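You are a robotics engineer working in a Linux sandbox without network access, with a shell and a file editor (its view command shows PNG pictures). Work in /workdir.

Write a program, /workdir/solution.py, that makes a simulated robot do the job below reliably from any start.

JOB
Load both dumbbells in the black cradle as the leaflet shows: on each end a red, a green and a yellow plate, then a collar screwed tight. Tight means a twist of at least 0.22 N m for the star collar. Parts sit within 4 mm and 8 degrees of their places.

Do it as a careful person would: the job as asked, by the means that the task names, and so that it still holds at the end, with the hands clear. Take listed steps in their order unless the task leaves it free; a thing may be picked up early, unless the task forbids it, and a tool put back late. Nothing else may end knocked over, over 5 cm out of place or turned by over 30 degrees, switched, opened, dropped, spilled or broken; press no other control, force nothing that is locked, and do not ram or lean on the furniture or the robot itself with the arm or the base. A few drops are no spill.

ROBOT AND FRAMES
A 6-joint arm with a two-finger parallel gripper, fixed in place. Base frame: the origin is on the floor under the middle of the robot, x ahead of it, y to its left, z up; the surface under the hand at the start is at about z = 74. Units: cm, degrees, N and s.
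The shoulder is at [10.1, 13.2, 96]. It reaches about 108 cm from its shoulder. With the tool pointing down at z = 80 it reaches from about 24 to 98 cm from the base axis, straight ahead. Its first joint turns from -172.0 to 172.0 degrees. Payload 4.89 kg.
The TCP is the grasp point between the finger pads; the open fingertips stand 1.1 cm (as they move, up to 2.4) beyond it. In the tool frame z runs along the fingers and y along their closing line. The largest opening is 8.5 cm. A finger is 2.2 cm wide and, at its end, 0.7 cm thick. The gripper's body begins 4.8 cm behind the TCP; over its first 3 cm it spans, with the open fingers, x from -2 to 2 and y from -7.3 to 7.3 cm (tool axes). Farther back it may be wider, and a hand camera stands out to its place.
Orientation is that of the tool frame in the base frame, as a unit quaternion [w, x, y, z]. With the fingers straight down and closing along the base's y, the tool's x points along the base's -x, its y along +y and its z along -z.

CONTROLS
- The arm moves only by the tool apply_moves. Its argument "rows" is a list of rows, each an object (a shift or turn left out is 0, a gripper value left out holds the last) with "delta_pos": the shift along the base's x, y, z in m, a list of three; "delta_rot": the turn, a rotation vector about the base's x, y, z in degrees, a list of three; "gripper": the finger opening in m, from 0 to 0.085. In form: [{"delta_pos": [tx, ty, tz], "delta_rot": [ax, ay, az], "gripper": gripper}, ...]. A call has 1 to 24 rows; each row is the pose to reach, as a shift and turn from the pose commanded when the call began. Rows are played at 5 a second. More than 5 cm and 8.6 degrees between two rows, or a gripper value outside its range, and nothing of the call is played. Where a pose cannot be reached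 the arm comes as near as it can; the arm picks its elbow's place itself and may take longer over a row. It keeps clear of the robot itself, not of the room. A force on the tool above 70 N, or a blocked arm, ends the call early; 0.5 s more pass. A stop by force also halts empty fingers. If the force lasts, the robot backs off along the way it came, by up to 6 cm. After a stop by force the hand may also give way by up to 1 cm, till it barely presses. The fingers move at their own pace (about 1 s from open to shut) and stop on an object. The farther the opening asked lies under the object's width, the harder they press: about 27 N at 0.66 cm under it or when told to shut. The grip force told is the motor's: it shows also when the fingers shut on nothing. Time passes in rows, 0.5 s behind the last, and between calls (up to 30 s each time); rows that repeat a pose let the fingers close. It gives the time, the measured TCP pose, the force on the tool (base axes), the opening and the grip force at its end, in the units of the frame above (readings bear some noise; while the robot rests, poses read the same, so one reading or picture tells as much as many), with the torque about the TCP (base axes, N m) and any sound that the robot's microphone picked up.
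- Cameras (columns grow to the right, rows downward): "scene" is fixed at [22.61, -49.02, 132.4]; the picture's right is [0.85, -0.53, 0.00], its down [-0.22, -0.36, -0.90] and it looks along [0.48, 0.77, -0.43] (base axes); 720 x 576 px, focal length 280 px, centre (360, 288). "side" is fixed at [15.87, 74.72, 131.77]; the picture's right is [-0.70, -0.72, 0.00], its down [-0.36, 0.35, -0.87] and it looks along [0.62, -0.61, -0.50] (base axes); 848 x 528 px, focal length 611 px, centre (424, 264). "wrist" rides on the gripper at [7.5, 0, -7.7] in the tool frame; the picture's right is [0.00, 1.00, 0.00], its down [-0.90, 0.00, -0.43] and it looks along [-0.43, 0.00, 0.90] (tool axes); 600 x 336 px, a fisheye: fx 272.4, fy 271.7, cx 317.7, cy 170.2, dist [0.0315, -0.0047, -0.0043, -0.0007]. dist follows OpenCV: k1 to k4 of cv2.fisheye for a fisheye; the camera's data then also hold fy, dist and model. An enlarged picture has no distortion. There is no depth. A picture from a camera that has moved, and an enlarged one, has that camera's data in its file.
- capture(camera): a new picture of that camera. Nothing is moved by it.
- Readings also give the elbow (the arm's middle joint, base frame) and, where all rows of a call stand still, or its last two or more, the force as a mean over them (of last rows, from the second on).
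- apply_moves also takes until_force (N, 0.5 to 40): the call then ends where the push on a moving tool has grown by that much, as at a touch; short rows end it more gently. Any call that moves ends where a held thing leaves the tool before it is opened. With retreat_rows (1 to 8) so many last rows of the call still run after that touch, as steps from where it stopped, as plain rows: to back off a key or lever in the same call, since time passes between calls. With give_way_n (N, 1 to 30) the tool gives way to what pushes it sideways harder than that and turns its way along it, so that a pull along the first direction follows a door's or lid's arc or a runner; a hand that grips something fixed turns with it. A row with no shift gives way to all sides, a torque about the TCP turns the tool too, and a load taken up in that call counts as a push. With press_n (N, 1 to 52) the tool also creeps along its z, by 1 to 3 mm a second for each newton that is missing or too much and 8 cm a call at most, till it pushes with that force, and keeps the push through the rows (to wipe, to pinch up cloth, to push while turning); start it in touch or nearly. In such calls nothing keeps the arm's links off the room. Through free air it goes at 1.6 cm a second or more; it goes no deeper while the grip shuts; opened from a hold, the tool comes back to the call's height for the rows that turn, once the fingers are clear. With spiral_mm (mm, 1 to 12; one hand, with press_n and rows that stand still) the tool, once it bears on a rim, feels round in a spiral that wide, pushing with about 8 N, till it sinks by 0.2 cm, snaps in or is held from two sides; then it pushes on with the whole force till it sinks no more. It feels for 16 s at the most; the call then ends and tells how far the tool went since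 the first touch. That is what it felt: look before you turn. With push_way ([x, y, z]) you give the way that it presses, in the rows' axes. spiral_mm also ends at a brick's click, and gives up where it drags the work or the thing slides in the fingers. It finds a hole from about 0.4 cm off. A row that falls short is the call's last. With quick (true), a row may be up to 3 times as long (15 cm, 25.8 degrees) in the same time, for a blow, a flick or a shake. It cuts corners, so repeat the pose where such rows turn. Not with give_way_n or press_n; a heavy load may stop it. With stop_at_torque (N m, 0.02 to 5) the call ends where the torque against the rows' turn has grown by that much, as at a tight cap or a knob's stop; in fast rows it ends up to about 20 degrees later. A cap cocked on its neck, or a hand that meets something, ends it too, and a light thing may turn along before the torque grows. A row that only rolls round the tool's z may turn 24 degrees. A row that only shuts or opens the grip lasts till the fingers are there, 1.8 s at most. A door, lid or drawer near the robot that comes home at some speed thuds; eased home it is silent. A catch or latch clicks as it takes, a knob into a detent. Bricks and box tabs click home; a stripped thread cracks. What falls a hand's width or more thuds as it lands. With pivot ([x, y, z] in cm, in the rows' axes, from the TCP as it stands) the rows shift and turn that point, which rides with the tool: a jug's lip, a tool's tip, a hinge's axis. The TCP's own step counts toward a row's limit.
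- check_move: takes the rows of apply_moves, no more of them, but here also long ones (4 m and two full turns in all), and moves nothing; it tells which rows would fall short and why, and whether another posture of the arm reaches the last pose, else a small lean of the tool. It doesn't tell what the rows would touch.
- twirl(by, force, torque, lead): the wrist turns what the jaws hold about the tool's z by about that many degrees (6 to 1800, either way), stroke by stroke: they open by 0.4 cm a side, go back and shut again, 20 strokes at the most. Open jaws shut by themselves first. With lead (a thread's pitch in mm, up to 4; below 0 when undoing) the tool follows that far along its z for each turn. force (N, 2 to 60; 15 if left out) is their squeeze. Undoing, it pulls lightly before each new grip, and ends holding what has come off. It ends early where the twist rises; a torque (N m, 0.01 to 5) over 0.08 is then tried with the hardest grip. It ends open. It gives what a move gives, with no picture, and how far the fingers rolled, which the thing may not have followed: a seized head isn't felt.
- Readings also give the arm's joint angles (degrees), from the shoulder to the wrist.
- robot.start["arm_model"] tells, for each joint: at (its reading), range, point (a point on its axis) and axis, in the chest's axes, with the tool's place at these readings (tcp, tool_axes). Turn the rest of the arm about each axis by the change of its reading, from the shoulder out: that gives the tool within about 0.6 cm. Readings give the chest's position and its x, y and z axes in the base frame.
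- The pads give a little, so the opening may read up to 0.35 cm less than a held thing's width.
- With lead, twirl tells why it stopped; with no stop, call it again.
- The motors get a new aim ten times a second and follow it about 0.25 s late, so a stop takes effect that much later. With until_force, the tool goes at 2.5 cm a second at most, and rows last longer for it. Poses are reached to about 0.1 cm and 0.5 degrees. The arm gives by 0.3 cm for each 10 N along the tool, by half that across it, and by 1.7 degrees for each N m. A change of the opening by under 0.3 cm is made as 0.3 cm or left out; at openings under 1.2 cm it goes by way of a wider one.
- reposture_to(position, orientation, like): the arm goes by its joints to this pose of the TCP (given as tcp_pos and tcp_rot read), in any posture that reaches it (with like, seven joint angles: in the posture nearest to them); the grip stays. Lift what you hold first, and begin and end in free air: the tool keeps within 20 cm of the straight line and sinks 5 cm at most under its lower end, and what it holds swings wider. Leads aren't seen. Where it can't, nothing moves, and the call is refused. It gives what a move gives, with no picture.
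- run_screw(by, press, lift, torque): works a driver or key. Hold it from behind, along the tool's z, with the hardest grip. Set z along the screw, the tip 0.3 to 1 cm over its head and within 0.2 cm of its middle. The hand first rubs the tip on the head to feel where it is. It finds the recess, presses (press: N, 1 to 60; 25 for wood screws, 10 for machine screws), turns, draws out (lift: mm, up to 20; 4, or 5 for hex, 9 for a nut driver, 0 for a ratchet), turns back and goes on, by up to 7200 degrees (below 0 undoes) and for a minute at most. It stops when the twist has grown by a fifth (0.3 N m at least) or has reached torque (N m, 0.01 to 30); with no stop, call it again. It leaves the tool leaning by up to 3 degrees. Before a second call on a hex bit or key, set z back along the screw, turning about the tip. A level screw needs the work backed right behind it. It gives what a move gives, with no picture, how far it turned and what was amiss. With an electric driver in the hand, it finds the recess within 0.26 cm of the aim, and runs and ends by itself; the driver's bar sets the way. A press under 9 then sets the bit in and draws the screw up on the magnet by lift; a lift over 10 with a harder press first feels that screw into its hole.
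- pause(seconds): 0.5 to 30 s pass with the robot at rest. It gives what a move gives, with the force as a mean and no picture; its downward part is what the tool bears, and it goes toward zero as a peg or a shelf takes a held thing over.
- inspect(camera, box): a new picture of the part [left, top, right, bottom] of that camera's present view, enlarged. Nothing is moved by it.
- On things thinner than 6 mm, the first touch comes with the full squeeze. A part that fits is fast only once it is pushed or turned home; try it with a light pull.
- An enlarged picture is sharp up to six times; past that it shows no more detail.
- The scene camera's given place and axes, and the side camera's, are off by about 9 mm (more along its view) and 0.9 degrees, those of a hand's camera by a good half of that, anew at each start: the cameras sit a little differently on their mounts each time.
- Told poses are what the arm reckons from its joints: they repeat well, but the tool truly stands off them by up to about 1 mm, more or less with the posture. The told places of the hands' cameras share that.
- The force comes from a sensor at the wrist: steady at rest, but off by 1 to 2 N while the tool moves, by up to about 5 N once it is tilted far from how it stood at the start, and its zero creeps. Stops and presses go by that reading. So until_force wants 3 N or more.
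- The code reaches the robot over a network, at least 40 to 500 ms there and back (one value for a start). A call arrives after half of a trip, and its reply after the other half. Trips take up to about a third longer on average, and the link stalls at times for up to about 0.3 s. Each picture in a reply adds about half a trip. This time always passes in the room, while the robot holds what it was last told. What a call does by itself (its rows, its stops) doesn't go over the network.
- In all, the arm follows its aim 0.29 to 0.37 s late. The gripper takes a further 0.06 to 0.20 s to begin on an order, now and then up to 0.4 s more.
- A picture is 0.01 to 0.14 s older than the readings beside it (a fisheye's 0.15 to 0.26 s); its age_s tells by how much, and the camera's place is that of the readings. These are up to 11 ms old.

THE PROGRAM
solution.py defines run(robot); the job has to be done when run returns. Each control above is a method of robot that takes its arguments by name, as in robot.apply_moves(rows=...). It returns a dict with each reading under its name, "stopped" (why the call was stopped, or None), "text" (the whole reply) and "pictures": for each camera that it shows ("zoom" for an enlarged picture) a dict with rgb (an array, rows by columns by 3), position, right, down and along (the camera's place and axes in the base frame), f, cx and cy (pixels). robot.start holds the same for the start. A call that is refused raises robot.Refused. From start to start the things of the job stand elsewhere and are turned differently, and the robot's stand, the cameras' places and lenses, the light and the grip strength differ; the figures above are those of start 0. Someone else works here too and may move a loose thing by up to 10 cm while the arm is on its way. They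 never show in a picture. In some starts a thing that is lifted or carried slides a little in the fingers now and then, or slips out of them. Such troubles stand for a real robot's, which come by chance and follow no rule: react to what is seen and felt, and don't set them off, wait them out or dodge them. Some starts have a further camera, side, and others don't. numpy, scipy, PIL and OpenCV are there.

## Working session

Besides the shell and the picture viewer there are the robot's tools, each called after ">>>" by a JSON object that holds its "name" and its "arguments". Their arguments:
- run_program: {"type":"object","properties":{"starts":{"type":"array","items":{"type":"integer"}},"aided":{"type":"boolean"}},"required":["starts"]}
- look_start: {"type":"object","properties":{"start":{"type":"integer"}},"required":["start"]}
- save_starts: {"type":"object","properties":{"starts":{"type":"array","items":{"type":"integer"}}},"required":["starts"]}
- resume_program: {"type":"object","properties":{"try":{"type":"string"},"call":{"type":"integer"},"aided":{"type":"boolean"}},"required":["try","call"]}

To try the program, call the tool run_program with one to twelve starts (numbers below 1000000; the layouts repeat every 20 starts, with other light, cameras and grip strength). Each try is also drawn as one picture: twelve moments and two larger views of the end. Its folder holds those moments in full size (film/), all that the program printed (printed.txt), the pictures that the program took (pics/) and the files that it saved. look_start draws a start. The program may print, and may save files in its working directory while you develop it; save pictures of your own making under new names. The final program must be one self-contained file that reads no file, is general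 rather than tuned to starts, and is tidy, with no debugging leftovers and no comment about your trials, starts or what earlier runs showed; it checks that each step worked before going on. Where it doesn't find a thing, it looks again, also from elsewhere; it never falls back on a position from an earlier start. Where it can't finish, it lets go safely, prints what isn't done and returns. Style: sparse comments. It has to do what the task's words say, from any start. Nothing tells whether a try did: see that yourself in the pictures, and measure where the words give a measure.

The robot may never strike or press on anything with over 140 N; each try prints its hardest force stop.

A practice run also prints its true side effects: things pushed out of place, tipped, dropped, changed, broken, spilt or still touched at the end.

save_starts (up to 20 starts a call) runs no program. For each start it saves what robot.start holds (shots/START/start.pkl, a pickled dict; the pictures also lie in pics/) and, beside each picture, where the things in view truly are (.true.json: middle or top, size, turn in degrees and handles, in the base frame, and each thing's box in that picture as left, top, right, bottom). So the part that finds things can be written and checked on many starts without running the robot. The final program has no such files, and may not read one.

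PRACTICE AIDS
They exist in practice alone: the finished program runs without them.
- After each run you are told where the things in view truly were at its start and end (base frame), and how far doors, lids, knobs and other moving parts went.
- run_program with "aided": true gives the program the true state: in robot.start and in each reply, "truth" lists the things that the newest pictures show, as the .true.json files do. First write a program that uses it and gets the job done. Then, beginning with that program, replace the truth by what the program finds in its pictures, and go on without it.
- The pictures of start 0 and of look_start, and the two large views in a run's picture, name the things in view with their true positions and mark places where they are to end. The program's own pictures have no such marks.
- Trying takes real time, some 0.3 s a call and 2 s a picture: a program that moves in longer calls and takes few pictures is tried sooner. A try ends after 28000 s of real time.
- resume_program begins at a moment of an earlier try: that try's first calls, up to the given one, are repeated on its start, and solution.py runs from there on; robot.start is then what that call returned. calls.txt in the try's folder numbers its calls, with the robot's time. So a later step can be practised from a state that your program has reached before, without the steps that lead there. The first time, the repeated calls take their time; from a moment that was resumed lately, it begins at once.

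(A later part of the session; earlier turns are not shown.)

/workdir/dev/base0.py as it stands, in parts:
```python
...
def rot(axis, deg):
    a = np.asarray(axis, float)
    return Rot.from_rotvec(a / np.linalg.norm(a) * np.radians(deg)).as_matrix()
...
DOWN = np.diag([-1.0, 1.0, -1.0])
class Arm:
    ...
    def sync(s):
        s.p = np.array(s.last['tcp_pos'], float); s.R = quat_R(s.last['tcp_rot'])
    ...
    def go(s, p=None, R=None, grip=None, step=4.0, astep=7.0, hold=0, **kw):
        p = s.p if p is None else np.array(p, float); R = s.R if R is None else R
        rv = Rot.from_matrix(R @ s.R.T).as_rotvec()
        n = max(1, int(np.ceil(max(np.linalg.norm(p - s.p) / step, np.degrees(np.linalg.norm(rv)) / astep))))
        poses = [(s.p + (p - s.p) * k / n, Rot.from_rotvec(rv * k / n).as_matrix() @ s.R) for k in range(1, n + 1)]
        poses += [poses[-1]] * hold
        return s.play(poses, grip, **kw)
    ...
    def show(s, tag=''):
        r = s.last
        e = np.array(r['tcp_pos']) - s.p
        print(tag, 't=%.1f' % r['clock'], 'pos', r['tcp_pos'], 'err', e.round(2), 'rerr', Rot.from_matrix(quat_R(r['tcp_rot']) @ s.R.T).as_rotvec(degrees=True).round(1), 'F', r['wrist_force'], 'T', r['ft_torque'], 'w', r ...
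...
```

```bash
cd /workdir/runs/005_start0; cut -c1-175 printed.txt | head -112
```

```text
at bar t=5.5 pos [70.68, -17.12, 76.92] err [-0.02 -0.02  0.02] rerr [-0.  -0.2 -0.1] F [-0.1, -0.1, 0.1] T [0.0, -0.03, 0.02] w 6.05 gf 0.1 stop None
gripped t=7.8 pos [70.7, -17.12, 76.92] err [ 0.   -0.02  0.02] rerr [-0.  -0.2  0.1] F [0.2, 0.3, 0.2] T [-0.05, 0.01, 0.04] w 2.75 gf 26.6 stop None
lifted t=9.9 pos [70.69, -17.1, 91.99] err [-0.01  0.   -0.01] rerr [ 0.   0.  -0.1] F [-0.3, 0.1, -7.5] T [-0.05, -0.05, -0.01] w 2.75 gf 27.5 stop None
over t=12.8 pos [86.0, 6.95, 91.98] err [ 0.   -0.05 -0.02] rerr [ 0.3 -0.  -0.2] F [-0.4, -0.3, -7.2] T [0.01, -0.07, -0.01] w 2.75 gf 26.3 stop None
near t=14.6 pos [86.07, 7.02, 86.49] err [ 0.07  0.02 -0.01] rerr [ 0.2 -0.  -0.2] F [0.3, -0.4, -6.6] T [0.03, 0.02, 0.01] w 2.75 gf 26.7 stop None
down t=16.1 pos [86.05, 7.0, 86.23] err [0.05 0.   0.03] rerr [ 0.2 -0.  -0.2] F [0.3, 0.0, -6.5] T [0.0, 0.02, 0.0] w 2.75 gf 26.9 stop None
down t=17.6 pos [86.07, 7.01, 85.92] err [0.07 0.01 0.02] rerr [ 0.2 -0.  -0.2] F [0.2, 0.2, -6.3] T [-0.04, 0.0, 0.03] w 2.75 gf 26.9 stop None
down t=19.0 pos [86.06, 7.01, 85.55] err [ 0.06  0.01 -0.05] rerr [ 0.2 -0.  -0.2] F [0.1, 0.1, -6.2] T [-0.03, 0.01, 0.03] w 2.75 gf 26.8 stop None
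down t=20.5 pos [85.98, 7.0, 85.36] err [-0.02  0.    0.06] rerr [ 0.2 -0.  -0.2] F [1.1, -0.7, -5.3] T [0.06, -0.02, 0.0] w 2.75 gf 26.8 stop None
down t=22.1 pos [85.99, 7.0, 85.35] err [-0.01  0.    0.35] rerr [ 0.2 -0.  -0.2] F [0.4, 0.2, 2.3] T [-0.03, 0.03, -0.01] w 2.75 gf 26.4 stop None
open t=25.6 pos [85.99, 7.0, 85.34] err [-0.01  0.    0.34] rerr [ 0.2 -0.  -0.2] F [0.2, 0.0, 0.0] T [0.0, 0.03, 0.02] w 6.01 gf 0.1 stop None
   T dumbbell bar [86.0, 7.1, 84.5] 180.0 90 [4.2, 4.8, 26.2]
at bar t=33.0 pos [60.51, 36.33, 76.9] err [ 0.01 -0.07  0.  ] rerr [ 0.2  0.  -0.1] F [0.1, -0.1, 0.3] T [0.01, 0.02, 0.03] w 6.01 gf 0.1 stop None
gripped t=35.2 pos [60.52, 36.33, 76.93] err [ 0.02 -0.07  0.03] rerr [ 0.2  0.  -0.1] F [0.9, 0.0, 0.5] T [-0.04, -0.02, 0.03] w 2.75 gf 27.0 stop None
lifted t=37.4 pos [60.48, 36.4, 91.97] err [-0.02  0.   -0.03] rerr [ 0.2  0.  -0.1] F [-0.4, 0.2, -7.4] T [-0.03, -0.07, -0.02] w 2.75 gf 27.3 stop None
over t=40.3 pos [72.03, 6.98, 91.99] err [ 0.03 -0.02 -0.01] rerr [0.2 0.1 0.2] F [-0.4, -0.1, -7.2] T [0.01, -0.02, 0.0] w 2.75 gf 26.6 stop None
near t=42.0 pos [71.98, 7.05, 86.51] err [-0.02  0.05  0.01] rerr [0.2 0.1 0.2] F [-0.1, -0.2, -6.7] T [0.03, -0.01, 0.01] w 2.75 gf 26.6 stop None
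down t=43.5 pos [71.98, 7.06, 86.21] err [-0.02  0.06  0.01] rerr [0.2 0.1 0.2] F [0.0, -0.4, -7.0] T [0.03, 0.01, 0.0] w 2.75 gf 26.5 stop None
down t=45.0 pos [71.99, 7.05, 85.87] err [-0.01  0.05 -0.03] rerr [0.2 0.1 0.2] F [-0.1, -0.2, -6.5] T [0.01, -0.02, 0.0] w 2.75 gf 27.1 stop None
down t=46.5 pos [71.98, 6.97, 85.59] err [-0.02 -0.03 -0.01] rerr [0.2 0.1 0.2] F [0.0, -0.3, -7.1] T [0.03, 0.01, 0.0] w 2.75 gf 26.7 stop None
down t=48.0 pos [72.0, 7.0, 85.36] err [0.   0.   0.06] rerr [0.2 0.1 0. ] F [0.6, -0.1, -4.2] T [0.08, -0.06, -0.08] w 2.75 gf 26.9 stop None
down t=49.5 pos [72.0, 7.0, 85.36] err [0.   0.   0.36] rerr [0.1 0.1 0. ] F [-0.2, 0.0, 2.5] T [0.0, -0.02, -0.07] w 2.75 gf 26.8 stop None
open t=52.6 pos [72.0, 7.0, 85.36] err [0.   0.   0.36] rerr [0.1 0.1 0. ] F [-0.3, -0.2, 0.2] T [0.02, -0.05, 0.0] w 6.01 gf 0.1 stop None
   T dumbbell bar [72.0, 7.0, 84.5] 180.0 90 [4.2, 4.8, 26.2]
r at plate t=62.0 pos [86.3, 26.52, 85.53] err [-0.01  0.02 -0.  ] rerr [ 0.1 -0.   0.1] F [0.1, 0.5, 0.3] T [-0.1, 0.02, -0.01] w 3.0 gf 0.1 stop None
gripped t=64.2 pos [86.3, 26.51, 85.55] err [-0.01  0.01  0.02] rerr [ 0.1 -0.   0.1] F [0.1, -0.1, 0.1] T [-0.08, -0.02, -0.02] w 1.41 gf 26.1 stop None
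lifted t=66.3 pos [86.33, 26.51, 98.47] err [ 0.02  0.01 -0.06] rerr [ 0.1 -0.   0.1] F [0.2, 0.5, -8.2] T [-0.1, 0.0, -0.02] w 1.41 gf 26.5 stop None
before t=69.4 pos [85.8, 21.97, 89.83] err [-0.01 -0.03 -0.05] rerr [ 0.1 -0.   0.1] F [0.0, 0.5, -7.6] T [-0.08, 0.01, -0.01] w 1.41 gf 27.0 stop None
in 13.6 t=72.2 pos [85.85, 20.54, 89.86] err [ 0.04 -0.06 -0.02] rerr [ 0.1 -0.   0.1] F [-0.5, 0.6, -7.6] T [-0.12, -0.06, -0.03] w 1.41 gf 27.0 stop None
in 13.0 t=73.9 pos [85.81, 20.02, 89.8] err [-0.    0.02 -0.08] rerr [-0.  -0.   0.1] F [0.3, 0.0, -9.9] T [-0.2, 0.04, -0.03] w 1.41 gf 27.3 stop None
in 12.3 t=75.6 pos [85.85, 19.32, 89.77] err [ 0.04  0.02 -0.11] rerr [0.2 0.1 0.1] F [-0.4, 2.0, -9.3] T [-0.11, 0.05, -0.03] w 1.41 gf 27.1 stop None
in 7.5 t=78.9 pos [85.84, 14.49, 89.8] err [ 0.03  0.04 -0.08] rerr [0.3 0.1 0.1] F [-0.4, 3.7, -9.8] T [-0.05, -0.02, -0.06] w 1.41 gf 26.8 stop None
open t=81.3 pos [85.79, 14.43, 89.85] err [-0.02 -0.02 -0.03] rerr [0.2 0.1 0.1] F [-0.1, 0.8, -0.1] T [-0.13, -0.02, -0.04] w 2.08 gf 0.1 stop None
   T large red plate [86.0, 14.6, 84.4] 178.0 90 [11.5, 11.5, 1.4]
r at plate t=90.3 pos [86.34, -21.3, 85.5] err [ 0.03  0.   -0.03] rerr [0.3 0.1 0. ] F [0.2, 0.6, 0.0] T [-0.12, 0.02, 0.01] w 3.0 gf 0.1 stop None
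gripped t=92.4 pos [86.34, -21.31, 85.52] err [ 0.03 -0.01 -0.01] rerr [0.3 0.1 0. ] F [0.0, 0.1, 0.4] T [-0.13, -0.02, 0.0] w 1.41 gf 26.8 stop None
lifted t=94.6 pos [86.32, -21.26, 98.5] err [ 0.01  0.04 -0.03] rerr [0.3 0.1 0. ] F [-0.1, 0.5, -7.9] T [-0.08, -0.01, -0.02] w 1.41 gf 27.2 stop None
before t=98.0 pos [85.81, -8.02, 89.84] err [-0.   -0.02 -0.04] rerr [0.1 0.1 0. ] F [-0.3, 0.5, -7.8] T [-0.1, -0.06, -0.02] w 1.41 gf 26.8 stop None
in 13.6 t=99.9 pos [85.81, -6.58, 89.83] err [-0.    0.02 -0.05] rerr [0.1 0.1 0. ] F [0.0, 0.4, -7.9] T [-0.09, -0.02, -0.01] w 1.41 gf 26.4 stop None
in 13.0 t=101.6 pos [85.83, -6.25, 89.81] err [ 0.02 -0.25 -0.07] rerr [-0.7  0.2 -0.1] F [-0.3, -5.6, -9.1] T [-0.47, -0.05, -0.04] w 1.41 gf 26.7 stop None
in 12.3 t=103.3 pos [85.86, -5.32, 89.83] err [ 0.05 -0.02 -0.05] rerr [0.  0.2 0. ] F [-0.4, -0.2, -9.2] T [-0.06, -0.05, -0.02] w 1.41 gf 27.3 stop None
in 7.5 t=106.6 pos [85.8, -0.47, 89.81] err [-0.01 -0.02 -0.07] rerr [0.  0.2 0. ] F [0.0, -0.9, -9.7] T [-0.06, 0.04, -0.01] w 1.41 gf 26.1 stop None
open t=108.5 pos [85.82, -0.46, 89.86] err [ 0.01 -0.01 -0.02] rerr [0.  0.2 0. ] F [-0.1, 0.4, 0.0] T [-0.1, -0.02, -0.02] w 2.08 gf 0.0 stop None
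   T large red plate [86.0, -0.5, 84.4] 0.0 90 [11.5, 11.5, 1.4]
r at plate t=118.1 pos [86.32, 44.1, 85.53] err [ 0.01  0.   -0.  ] rerr [0.  0.1 0. ] F [0.1, 0.5, 0.1] T [-0.11, 0.03, -0.03] w 3.0 gf 0.1 stop None
gripped t=120.2 pos [86.32, 44.09, 85.53] err [ 0.01 -0.01 -0.  ] rerr [0.  0.1 0. ] F [-0.1, -0.3, 0.3] T [-0.06, 0.0, -0.02] w 1.41 gf 26.7 stop None
lifted t=122.3 pos [86.34, 44.12, 98.49] err [ 0.03  0.02 -0.04] rerr [0.  0.2 0. ] F [-0.3, 0.7, -7.6] T [-0.12, -0.04, -0.01] w 1.41 gf 27.1 stop None
before t=126.3 pos [71.82, 21.97, 89.83] err [ 0.01 -0.03 -0.05] rerr [0.  0.2 0. ] F [0.0, 0.8, -7.1] T [-0.15, 0.02, 0.0] w 1.41 gf 26.7 stop None
in 7.5 t=128.5 pos [71.85, 19.93, 89.76] err [0. 0. 0.] rerr [0. 0. 0.] F [0.6, 0.1, -9.6] T [-0.07, 0.0, -0.02] w 1.41 gf 27.1 stop stopped in row 7: the force on the tool ch
open t=130.4 pos [71.84, 19.95, 89.9] err [-0.01  0.02  0.14] rerr [-0.4 -0.4  0.1] F [0.3, 1.0, -0.6] T [-0.07, 0.0, -0.02] w 2.08 gf 0.6 stop None
   T large red plate [72.0, 19.6, 84.1] -97.0 71 [11.5, 11.5, 1.4]
r at plate t=141.8 pos [86.27, -25.66, 85.6] err [-0.04  0.04  0.07] rerr [-0.4  0.1  0.1] F [-0.3, 0.2, 0.5] T [-0.06, -0.03, 0.0] w 3.0 gf 0.1 stop None
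gripped t=143.9 pos [86.27, -25.67, 85.63] err [-0.04  0.03  0.1 ] rerr [-0.5  0.1  0.1] F [-0.1, 0.3, 0.7] T [-0.13, -0.02, -0.02] w 1.41 gf 27.1 stop None
lifted t=146.0 pos [86.29, -25.69, 98.65] err [-0.02  0.01  0.12] rerr [-0.4  0.1  0.1] F [-0.4, 0.4, -7.8] T [-0.05, -0.05, 0.0] w 1.41 gf 27.2 stop None
before t=150.0 pos [71.77, -8.02, 89.99] err [-0.04 -0.02  0.11] rerr [-0.4  0.1  0.1] F [0.1, 0.5, -7.3] T [-0.1, 0.02, -0.01] w 1.41 gf 26.8 stop None
in 7.5 t=151.8 pos [71.77, -6.85, 90.15] err [0. 0. 0.] rerr [0. 0. 0.] F [0.2, 1.0, -6.5] T [-0.14, 0.02, -0.03] w 1.41 gf 26.6 stop stopped in row 5: the force on the tool c
open t=153.7 pos [71.77, -6.91, 90.08] err [ 0.   -0.06 -0.07] rerr [ 0.  -0.  -0.1] F [0.1, -1.6, 1.9] T [-0.11, 0.0, -0.02] w 2.08 gf 0.1 stop None
g at plate t=163.3 pos [86.35, 35.23, 83.75] err [ 0.04 -0.07 -0.08] rerr [ 0.  -0.2 -0.1] F [-0.1, 0.7, 0.3] T [-0.13, -0.02, -0.03] w 3.0 gf 0.0 stop None
gripped t=165.6 pos [86.33, 35.25, 83.65] err [ 0.02 -0.05 -0.18] rerr [ 0.  -0.2 -0.1] F [0.0, 0.6, 0.1] T [-0.07, -0.01, -0.01] w 1.28 gf 27.0 stop None
lifted t=167.7 pos [86.31, 35.23, 96.66] err [-0.   -0.07 -0.17] rerr [ 0.  -0.1 -0.1] F [0.2, 0.8, -5.4] T [-0.15, 0.01, -0.02] w 1.28 gf 26.1 stop None
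before t=171.1 pos [85.76, 21.98, 88.81] err [-0.05 -0.02 -0.17] rerr [ 0.  -0.1 -0.1] F [-0.4, 0.5, -5.0] T [-0.07, -0.04, -0.03] w 1.28 gf 26.9 stop None
in 13.6 t=173.9 pos [85.82, 20.56, 88.85] err [ 0.01 -0.04 -0.13] rerr [ 0.  -0.1 -0.1] F [-0.4, 1.2, -5.4] T [-0.18, -0.02, -0.03] w 1.28 gf 27.0 stop None
in 13.0 t=175.4 pos [85.76, 20.27, 88.68] err [0. 0. 0.] rerr [0. 0. 0.] F [0.8, -0.3, -6.4] T [-0.15, -0.05, -0.04] w 1.28 gf 26.9 stop stopped in row 4: the force on the too
in 12.3 t=176.9 pos [85.81, 20.22, 88.73] err [0. 0. 0.] rerr [0. 0. 0.] F [-0.2, 0.8, -6.1] T [-0.12, 0.0, -0.04] w 1.28 gf 26.9 stop stopped in row 4: the force on the tool 
in 11.0 t=179.1 pos [85.86, 18.15, 88.67] err [0. 0. 0.] rerr [0. 0. 0.] F [-0.4, 0.0, -6.3] T [-0.23, -0.01, -0.04] w 1.28 gf 26.4 stop stopped in row 7: the force on the too
open t=181.4 pos [85.73, 18.23, 88.77] err [-0.13  0.08  0.1 ] rerr [ 0.3 -0.2  0. ] F [-0.1, 0.7, 2.3] T [-0.2, 0.01, -0.04] w 1.99 gf 0.0 stop None
   T large red plate [86.0, 14.6, 84.4] -179.0 90 [11.5, 11.5, 1.4]
   T medium green plate [86.0, 18.3, 84.4] 5.0 90 [9.9, 9.9, 1.3]
behind t=186.8 pos [85.43, 22.57, 88.86] err [-0.07  0.08  0.03] rerr [ 0.4 -0.   0.3] F [0.3, 0.2, 0.3] T [-0.03, 0.06, -0.03] w 0.0 gf 22.0 stop None
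pushed t=189.2 pos [85.38, 20.41, 88.96] err [0. 0. 0.] rerr [0. 0. 0.] F [0.5, 1.7, -0.7] T [-0.06, 0.06, -0.05] w 0.0 gf 21.9 stop stopped in row 8: the force on the tool ch
  tip [-0.12 12.42  2.13]
   T large red plate [86.0, 14.6, 84.4] 179.0 90 [11.5, 11.5, 1.4]
   T medium green plate [86.0, 18.3, 84.4] 14.0 90 [9.9, 9.9, 1.3]
   T dumbbell bar [86.0, 7.0, 84.5] -179.0 90 [4.2, 4.8, 26.2]
   T large red plate [86.0, -0.5, 84.4] -1.0 90 [11.5, 11.5, 1.4]
g at plate t=200.8 pos [86.37, -16.86, 83.69] err [ 0.06  0.04 -0.14] rerr [-0.1 -0.1  0.1] F [-0.1, 0.6, 0.1] T [-0.11, 0.0, -0.01] w 3.0 gf 0.0 stop None
gripped t=202.9 pos [86.37, -16.87, 83.71] err [ 0.06  0.03 -0.12] rerr [-0.1 -0.1  0.1] F [0.2, 0.1, 0.2] T [-0.08, 0.02, 0.0] w 1.28 gf 25.9 stop None
lifted t=205.9 pos [86.32, -16.9, 96.74] err [ 0.01  0.   -0.09] rerr [-0.1 -0.1  0.1] F [-0.4, 1.1, -5.6] T [-0.14, -0.1, -0.05] w 1.28 gf 26.8 stop None
before t=209.1 pos [85.91, -7.96, 88.84] err [ 0.1   0.04 -0.14] rerr [-0.1 -0.1  0.1] F [-0.2, 1.0, -5.1] T [-0.16, -0.02, -0.01] w 1.28 gf 26.5 stop None
in 13.6 t=211.1 pos [85.84, -6.57, 88.89] err [ 0.03  0.03 -0.09] rerr [-0.1 -0.1  0.1] F [-0.2, 0.4, -5.7] T [-0.08, -0.05, -0.02] w 1.28 gf 26.9 stop None
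in 13.0 t=212.8 pos [85.89, -6.26, 88.8] err [ 0.08 -0.26 -0.18] rerr [-0.8 -0.1 -0.1] F [-0.3, -6.0, -6.4] T [-0.41, -0.06, -0.02] w 1.28 gf 27.0 stop None
in 12.3 t=214.5 pos [85.91, -5.34, 88.72] err [ 0.1  -0.04 -0.26] rerr [-0.2 -0.   0.1] F [-0.4, -2.7, -8.9] T [-0.1, -0.01, -0.01] w 1.28 gf 26.5 stop None
in 11.0 t=216.4 pos [85.88, -4.08, 88.71] err [ 0.07 -0.08 -0.27] rerr [-0.2 -0.1  0.1] F [-0.1, -2.7, -10.0] T [-0.17, -0.13, -0.01] w 1.28 gf 26.5 stop None
open t=219.2 pos [85.9, -4.08, 88.7] err [ 0.09 -0.08 -0.28] rerr [-0.1  0.1  0.1] F [-0.2, 0.5, -0.4] T [-0.09, -0.05, -0.01] w 1.99 gf 0.1 stop None
   T large red plate [86.0, -0.5, 84.4] 0.0 90 [11.5, 11.5, 1.4]
   T medium green plate [86.0, -4.1, 84.4] -180.0 90 [9.9, 9.9, 1.3]
behind t=224.6 pos [85.57, -8.49, 88.68] err [ 0.07  0.   -0.15] rerr [-0.1 -0.1 -0.1] F [-1.1, 0.6, 0.2] T [-0.13, -0.15, -0.1] w 0.0 gf 21.8 stop None
pushed t=227.1 pos [85.52, -6.21, 88.86] err [0. 0. 0.] rerr [0. 0. 0.] F [-1.0, -1.2, 0.9] T [-0.05, -0.14, -0.05] w 0.0 gf 21.9 stop stopped in row 9: the force on the tool 
  tip [  0.02 -12.22   2.03]
   T large red plate [86.0, 14.6, 84.4] 180.0 90 [11.5, 11.5, 1.4]
   T medium green plate [86.0, 18.3, 84.4] 0.0 90 [9.9, 9.9, 1.3]
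   T dumbbell bar [86.0, 7.1, 84.5] 180.0 90 [4.2, 4.8, 26.2]
   T large red plate [86.0, -0.5, 84.4] 0.0 90 [11.5, 11.5, 1.4]
   T medium green plate [86.0, -4.1, 84.4] 176.0 90 [9.9, 9.9, 1.3]
g at plate t=238.2 pos [86.33, 48.47, 83.7] err [ 0.02 -0.03 -0.13] rerr [ 0.  -0.  -0.2] F [0.1, 0.9, -0.3] T [-0.13, -0.01, -0.02] w 3.0 gf 0.0 stop None
gripped t=240.3 pos [86.33, 48.47, 83.71] err [ 0.02 -0.03 -0.12] rerr [ 0.  -0.  -0.2] F [0.0, 0.4, 0.0] T [-0.13, 0.01, -0.03] w 1.32 gf 26.7 stop None
lifted t=242.6 pos [86.21, 48.44, 96.61] err [-0.1  -0.06 -0.22] rerr [ 0.1 -0.  -0.2] F [-0.1, 0.7, -5.3] T [-0.11, -0.01, -0.04] w 1.32 gf 26.6 stop None
before t=246.9 pos [71.82, 22.03, 88.92] err [ 0.01  0.03 -0.06] rerr [ 0.1  0.1 -0.2] F [-0.6, 1.4, -3.4] T [-0.07, 0.01, -0.02] w 1.28 gf 26.8 stop None
in 11.0 t=248.3 pos [71.84, 21.7, 89.11] err [0. 0. 0.] rerr [0. 0. 0.] F [-0.3, 0.4, 0.1] T [0.0, -0.07, 0.0] w 1.28 gf 27.0 stop stopped in row 3: the force on the tool chan
open t=251.2 pos [71.82, 21.73, 89.09] err [-0.02  0.03 -0.02] rerr [0. 0. 0.] F [-0.1, 0.5, -0.4] T [-0.07, -0.04, -0.01] w 1.99 gf 0.0 stop None
   T dumbbell bar [72.0, 13.7, 84.0] -149.0 54 [4.2, 4.8, 26.2]
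behind t=258.2 pos [71.52, 22.48, 88.53] err [ 0.02 -0.01 -0.3 ] rerr [-0.7  0.1  0.2] F [0.0, 0.2, 0.2] T [-0.02, 0.02, -0.01] w 0.0 gf 21.2 stop None
pushed t=261.9 pos [71.58, 17.03, 88.57] err [ 0.08  0.04 -0.26] rerr [-0.7  0.1  0.2] F [0.1, 0.9, -0.5] T [-0.13, 0.02, -0.02] w 0.0 gf 21.4 stop None
  tip [0.08 9.04 1.74]
   T dumbbell bar [72.0, 13.7, 84.0] -149.0 54 [4.2, 4.8, 26.2]
g at plate t=272.8 pos [86.32, -30.12, 83.57] err [ 0.01 -0.02 -0.26] rerr [-1.  -0.1  0. ] F [-0.3, 0.4, -0.6] T [-0.07, -0.05, 0.02] w 3.0 gf 0.0 stop None
gripped t=275.1 pos [86.31, -30.1, 83.58] err [-0.    0.   -0.25] rerr [-0.8 -0.1  0. ] F [0.0, 1.4, -0.3] T [-0.02, -0.03, 0.01] w 1.28 gf 26.9 stop None
lifted t=277.2 pos [86.35, -30.07, 96.53] err [ 0.04  0.03 -0.3 ] rerr [-1.   0.1  0. ] F [0.0, 0.5, -5.9] T [-0.09, -0.02, -0.01] w 1.28 gf 26.9 stop None
before t=280.9 pos [72.23, -8.15, 93.38] err [0. 0. 0.] rerr [0. 0. 0.] F [-0.8, 1.4, 2.2] T [-0.04, -0.03, -0.01] w 1.28 gf 26.6 stop stopped in row 3: the force on the tool 
in 11.0 t=282.3 pos [72.19, -7.94, 93.36] err [0. 0. 0.] rerr [0. 0. 0.] F [-0.7, 0.6, -1.3] T [-0.14, 0.0, -0.04] w 1.28 gf 26.5 stop stopped in row 3: the force on the tool 
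open t=284.2 pos [72.19, -8.0, 93.21] err [ 0.   -0.06 -0.15] rerr [-0.2  0.1 -0. ] F [0.1, 0.8, -0.5] T [-0.16, -0.02, -0.04] w 1.99 gf 0.1 stop None
behind t=289.6 pos [71.57, -8.54, 88.69] err [ 0.07 -0.05 -0.14] rerr [-0.1 -0.1 -0.2] F [-0.6, 0.5, 0.0] T [-0.1, -0.11, -0.06] w 0.0 gf 21.5 stop None
```

View /workdir/runs/005_start0/film.png

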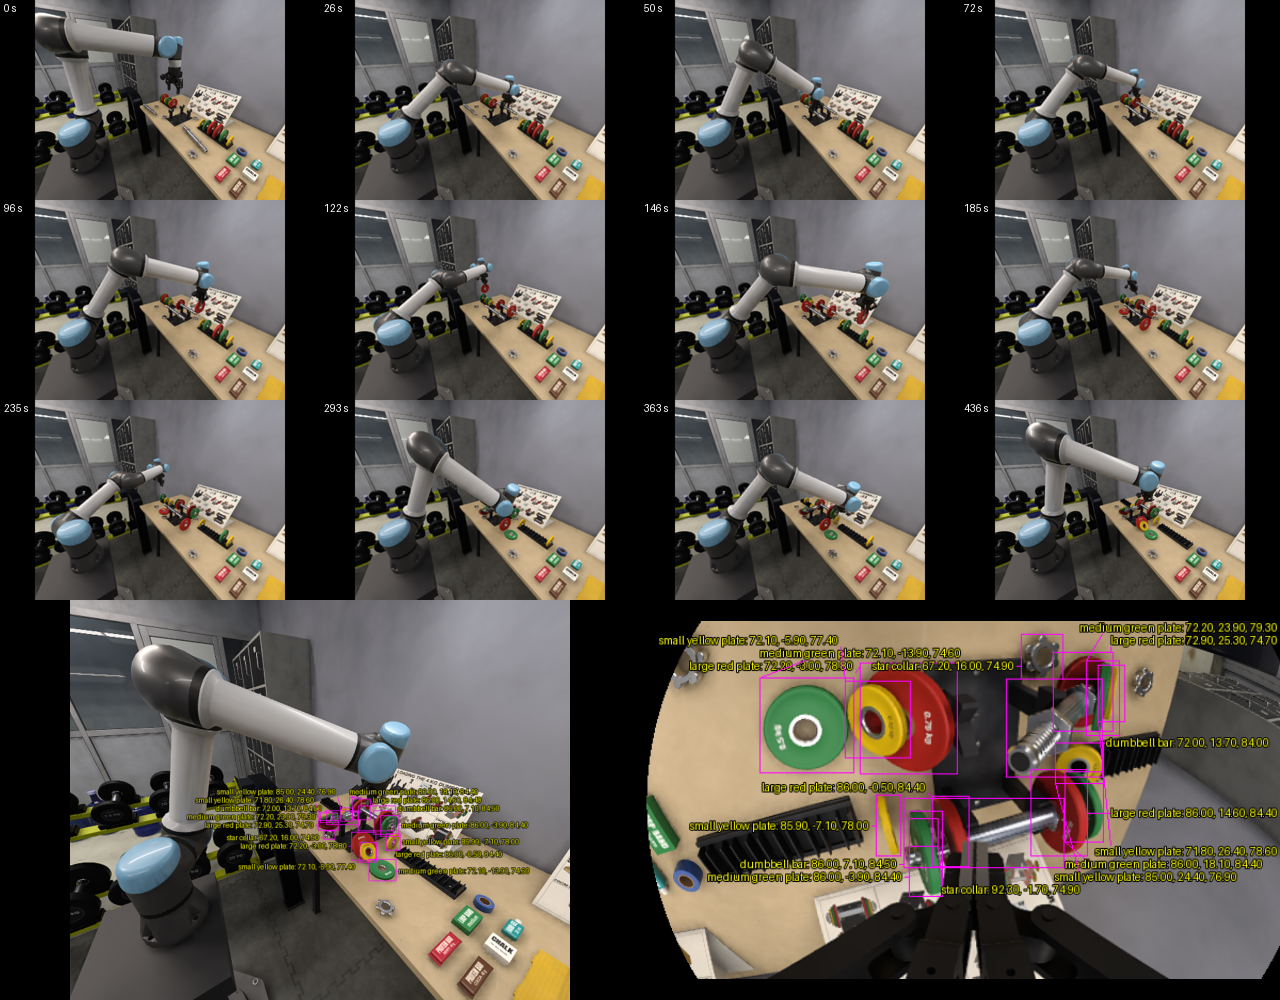

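```bash
cd /workdir; grep -n -E " (10[6-9]|11[0-4])\.[0-9] s" runs/005_start0/calls.txt; cd dev; cat > exh.py <<'E'
ZB=84.5
SIDE={'position': np.array([ 15.87,  74.72, 131.77]), 'right': np.array([-0.699 , -0.7151,  0.    ]), 'down': np.array([-0.3573,  0.3493, -0.8662]), 'along': np.array([ 0.6194, -0.6055, -0.4996]), 'f': 611.3, 'cx': 424.0, 'cy': 264.0}
def truth(a, near, rad=4, pic=False):
    r = a.robot.capture(camera='side') if pic else a.last
    print('   T', [(t['name'].split()[-2], t['centre'], t['yaw'], t['tilt']) for t in r['truth'] if np.linalg.norm(np.array(t['centre'])-near) < rad])
def snap(a, p, half=45):
    c = SIDE
    d = np.array(p)-c['position']; u = d@c['right']/(d@c['along'])*c['f']+c['cx']; v = d@c['down']/(d@c['along'])*c['f']+c['cy']
    return a.robot.inspect(camera='side', box=[int(u-half*1.5),int(v-half),int(u+half*1.5),int(v+half)])
E
cat > ex4.py <<'E'
def run(robot):
    a = Arm(robot); robot.capture(camera='side')
    plates={'g':([35.3,48.5],[-16.9,-30.1],79.55,4.95,1.3,2.4,11.0),'y':([30.9,39.7],[-12.5,-34.5],78.55,3.95,1.1,1.8,11.8)}
    bx=86
    for col in 'gy':
        L,Rr,zc,rad,th,rt,rel=plates[col]
        for sgn,ys in ((1,L),(-1,Rr)):
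            y=ys[0]; R=rot(Y,-12)@DOWN
            off=np.array([0,0,rt+1.5])-R@[0,0,0.9]
            c=np.array([86.5,y,zc])
            a.go(c+off+[-2,0,14],R,grip=3.0); a.sync(); a.go(c+off+[0,0,5]); a.go(c+off,step=2,hold=1); a.show(col+' at plate')
            a.go(grip=0,hold=3); a.show('gripped')
            a.go(a.p+[0,0,13])
            t=np.array([bx,7+sgn*15,ZB])
            a.go(t+off+[0,0,8]); a.go(t+off,hold=2); a.show('before'); truth(a,t,2)
            for d in (13.0,rel+.4,rel):
                a.go(np.array([bx,7+sgn*d,ZB])+off,step=.5,hold=2); a.show('in %.1f'%d); truth(a,[bx,7+sgn*10,ZB],4)
            a.go(grip=th+.7,hold=3); a.show('open')
            a.go(a.p+[0,0,6],step=2)
            truth(a,[bx,7+sgn*10,ZB],4)
            seat=9.45 if col=='g' else 10.55
            if sgn==1:
                R2=rot(X,-sgn*25)@R
                tip=lambda d,h: np.array([bx,7+sgn*(d+.65),ZB+h])-R2@[0,0,2.4]
                a.go(tip(14,8),R2,grip=0); a.go(tip(13,1.6),hold=2); a.show('behind')
                for d in np.arange(rel+th/2,seat-.5,-.4):
                    a.go(tip(d,1.6),step=.2,hold=2); a.show('push %.1f'%d); truth(a,[bx,7+sgn*10,ZB],4)
            else:
                R2=rot(Y,-12)@rot(X,-sgn*30)@rot(Z,-90*sgn)@DOWN
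                tip=lambda d,h: np.array([bx,7+sgn*d,ZB+h])-R2@[-1.1,0,2.3]
                a.go(tip(14,8),R2,grip=3.2); a.go(tip(13,.6),hold=2); a.show('behind')
                for d in np.arange(rel+th/2,seat-.5,-.4):
                    a.go(tip(d,.6),step=.2,hold=2); a.show('straddle %.1f'%d); truth(a,[bx,7+sgn*10,ZB],4)
            snap(a,t)
            a.go(a.p+[0,sgn*1,0]); a.go(a.p+[0,0,12]); truth(a,[bx,7,ZB],13)
    a.go([70,10,100],DOWN,grip=7)
E
cat base0.py exh.py ex4.py > ../solution.py
```

```text
58:58 106.6 s apply_moves
59:59 108.5 s apply_moves
60:60 110.0 s apply_moves
61:61 110.3 s capture
62:62 111.5 s apply_moves
63:63 114.9 s apply_moves
```

>>> {"name": "resume_program", "arguments": {"try": "005_start0", "call": 62, "aided": true}}

```text
start 0: the program ran to its end; ended at 286 s after 96 calls; force stops 0; side effects: none; picture: runs/006_start0/film.png
truly, at the start (base frame, cm): dumbbell bar middle [60.5, 36.4, 76.1], turned -173.0 degrees; large red plate middle [86.5, 44.1, 80.3], turned 0.0 degrees; medium green plate middle [86.5, 48.5, 79.6], turned 0.0 degrees; small yellow plate middle [86.5, 39.7, 78.6], turned 0.0 degrees; large red plate middle [86.5, 26.5, 80.3], turned 0.0 degrees; medium green plate middle [86.5, 35.3, 79.6], turned 0.0 degrees; small yellow plate middle [86.5, 30.9, 78.6], turned 0.0 degrees; dumbbell bar middle [70.7, -17.1, 76.1], turned 81.0 degrees; large red plate middle [86.5, -21.3, 80.3], turned 0.0 degrees; medium green plate middle [86.5, -16.9, 79.6], turned 0.0 degrees; small yellow plate middle [86.5, -12.5, 78.6], turned 0.0 degrees; large red plate middle [86.5, -25.7, 80.3], turned 0.0 degrees; medium green plate middle [86.5, -30.1, 79.6], turned 0.0 degrees; small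 yellow plate middle [86.5, -34.5, 78.6], turned 0.0 degrees; star collar middle [92.3, -1.7, 74.9], turned 178.0 degrees; star collar middle [67.2, 16.0, 74.9], turned 65.0 degrees
truly, at the end (base frame, cm): dumbbell bar middle [72.0, 7.0, 84.5], turned 180.0 degrees; large red plate middle [86.5, 44.1, 80.3], turned 0.0 degrees; medium green plate middle [86.5, 48.5, 79.6], turned 0.0 degrees; small yellow plate middle [86.5, 39.7, 78.6], turned 0.0 degrees; large red plate middle [86.0, 14.2, 84.4], turned -180.0 degrees; medium green plate middle [86.0, 17.2, 84.4], turned -180.0 degrees; small yellow plate middle [86.0, 19.2, 84.4], turned 0.0 degrees; dumbbell bar middle [86.0, 6.7, 84.5], turned -180.0 degrees; large red plate middle [86.0, -0.8, 84.4], turned 0.0 degrees; medium green plate middle [86.0, -2.1, 84.4], turned 180.0 degrees; small yellow plate middle [86.0, -3.3, 84.4], turned 178.0 degrees; large red plate middle [86.5, -25.7, 80.3], turned 0.0 degrees; medium green plate middle [86.5, -30.1, 79.6], turned 0.0 degrees; small yellow plate middle [86.5, -34.5, 78.6], turned 0.0 degrees; star collar middle [92.3, -1.7, 74.9], turned 178.0 degrees; star collar middle [67.2, 16.0, 74.9], turned 65.0 degrees
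4.5], 108.0, 90)]
open t=260.7 pos [85.83, -4.98, 88.74] err [ 0.02 -0.18  0.06] rerr [-0.2 -0.1 -0.1] F [0.7, -3.3, -1.2] T [-0.1, -0.06, -0.05] w 1.72 gf 0.1 stop None
   T [('red', [86.0, -0.8, 84.4], 0.0, 90), ('green', [86.0, -2.2, 84.4], -180.0, 90), ('yellow', [86.0, -4.8, 84.4], -180.0, 90)]
behind t=267.6 pos [85.75, -8.09, 86.46] err [ 0.05  0.01 -0.05] rerr [-0.1  0.1 -0.3] F [-0.8, 0.4, 0.0] T [-0.1, -0.13, -0.08] w 3.15 gf 0.2 stop None
straddle 12.4 t=269.7 pos [85.78, -7.53, 86.49] err [ 0.08 -0.08 -0.02] rerr [-0.2  0.  -0.3] F [-1.1, -0.5, 0.0] T [-0.06, -0.17, -0.08] w 3.19 gf 0.2 stop None
   T [('red', [86.0, -0.8, 84.4], 0.0, 90), ('green', [86.0, -2.2, 84.4], -180.0, 90), ('yellow', [86.0, -4.8, 84.4], 173.0, 90)]
straddle 12.0 t=271.6 pos [85.71, -7.12, 86.56] err [ 0.01 -0.07  0.05] rerr [-0.2  0.  -0.3] F [-0.7, -2.0, 0.3] T [-0.02, -0.16, -0.09] w 3.19 gf 0.5 stop None
   T [('red', [86.0, -0.8, 84.4], 0.0, 90), ('green', [86.0, -2.2, 84.4], -180.0, 90), ('yellow', [86.0, -4.4, 84.5], 99.0, 95)]
straddle 11.6 t=273.4 pos [85.74, -6.71, 86.56] err [ 0.04 -0.06  0.05] rerr [-0.2  0.  -0.3] F [-0.4, -1.6, -0.4] T [-0.07, -0.18, -0.09] w 3.19 gf 0.7 stop None
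   T [('red', [86.0, -0.8, 84.4], 0.0, 90), ('green', [86.0, -2.2, 84.4], -180.0, 90), ('yellow', [86.0, -4.0, 84.4], 116.0, 92)]
straddle 11.2 t=275.4 pos [85.75, -6.33, 86.53] err [ 0.05 -0.08  0.02] rerr [-0.2  0.  -0.3] F [-1.4, -1.7, 0.2] T [-0.03, -0.18, -0.12] w 3.19 gf 0.1 stop None
   T [('red', [86.0, -0.8, 84.4], 0.0, 90), ('green', [86.0, -2.2, 84.4], -180.0, 90), ('yellow', [86.0, -3.6, 84.4], 108.0, 93)]
straddle 10.8 t=277.3 pos [85.74, -6.05, 86.58] err [ 0.04 -0.2   0.07] rerr [-0.2  0.  -0.3] F [-0.8, -4.9, 0.8] T [-0.06, -0.17, -0.07] w 3.19 gf 0.3 stop None
   T [('red', [86.0, -0.8, 84.4], 4.0, 90), ('green', [86.0, -2.2, 84.4], 176.0, 90), ('yellow', [86.0, -3.4, 84.4], 174.0, 90)]
straddle 10.3 t=279.2 pos [85.73, -6.0, 86.6] err [ 0.03 -0.55  0.09] rerr [-0.6 -0.  -0.3] F [0.1, -14.0, 0.6] T [-0.2, -0.18, -0.05] w 3.19 gf 0.3 stop None
   T [('red', [86.0, -0.8, 84.4], 3.0, 90), ('green', [86.0, -2.1, 84.4], 176.0, 90), ('yellow', [86.0, -3.3, 84.4], 175.0, 90)]
   T [('red', [86.0, 14.2, 84.4], -180.0, 90), ('green', [86.0, 17.2, 84.4], -180.0, 90), ('yellow', [86.0, 19.2, 84.4], 0.0, 90), ('dumbbell', [86.0, 6.7, 84.5], -180.0, 90), ('red', [86.0, -0.8, 84.4], 0.0, 90), ('green', [86.0, -2.1, 84.4], 180.0, 90), ('yellow', [86.0, -3.3, 84.4], 178.0, 90)]
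```

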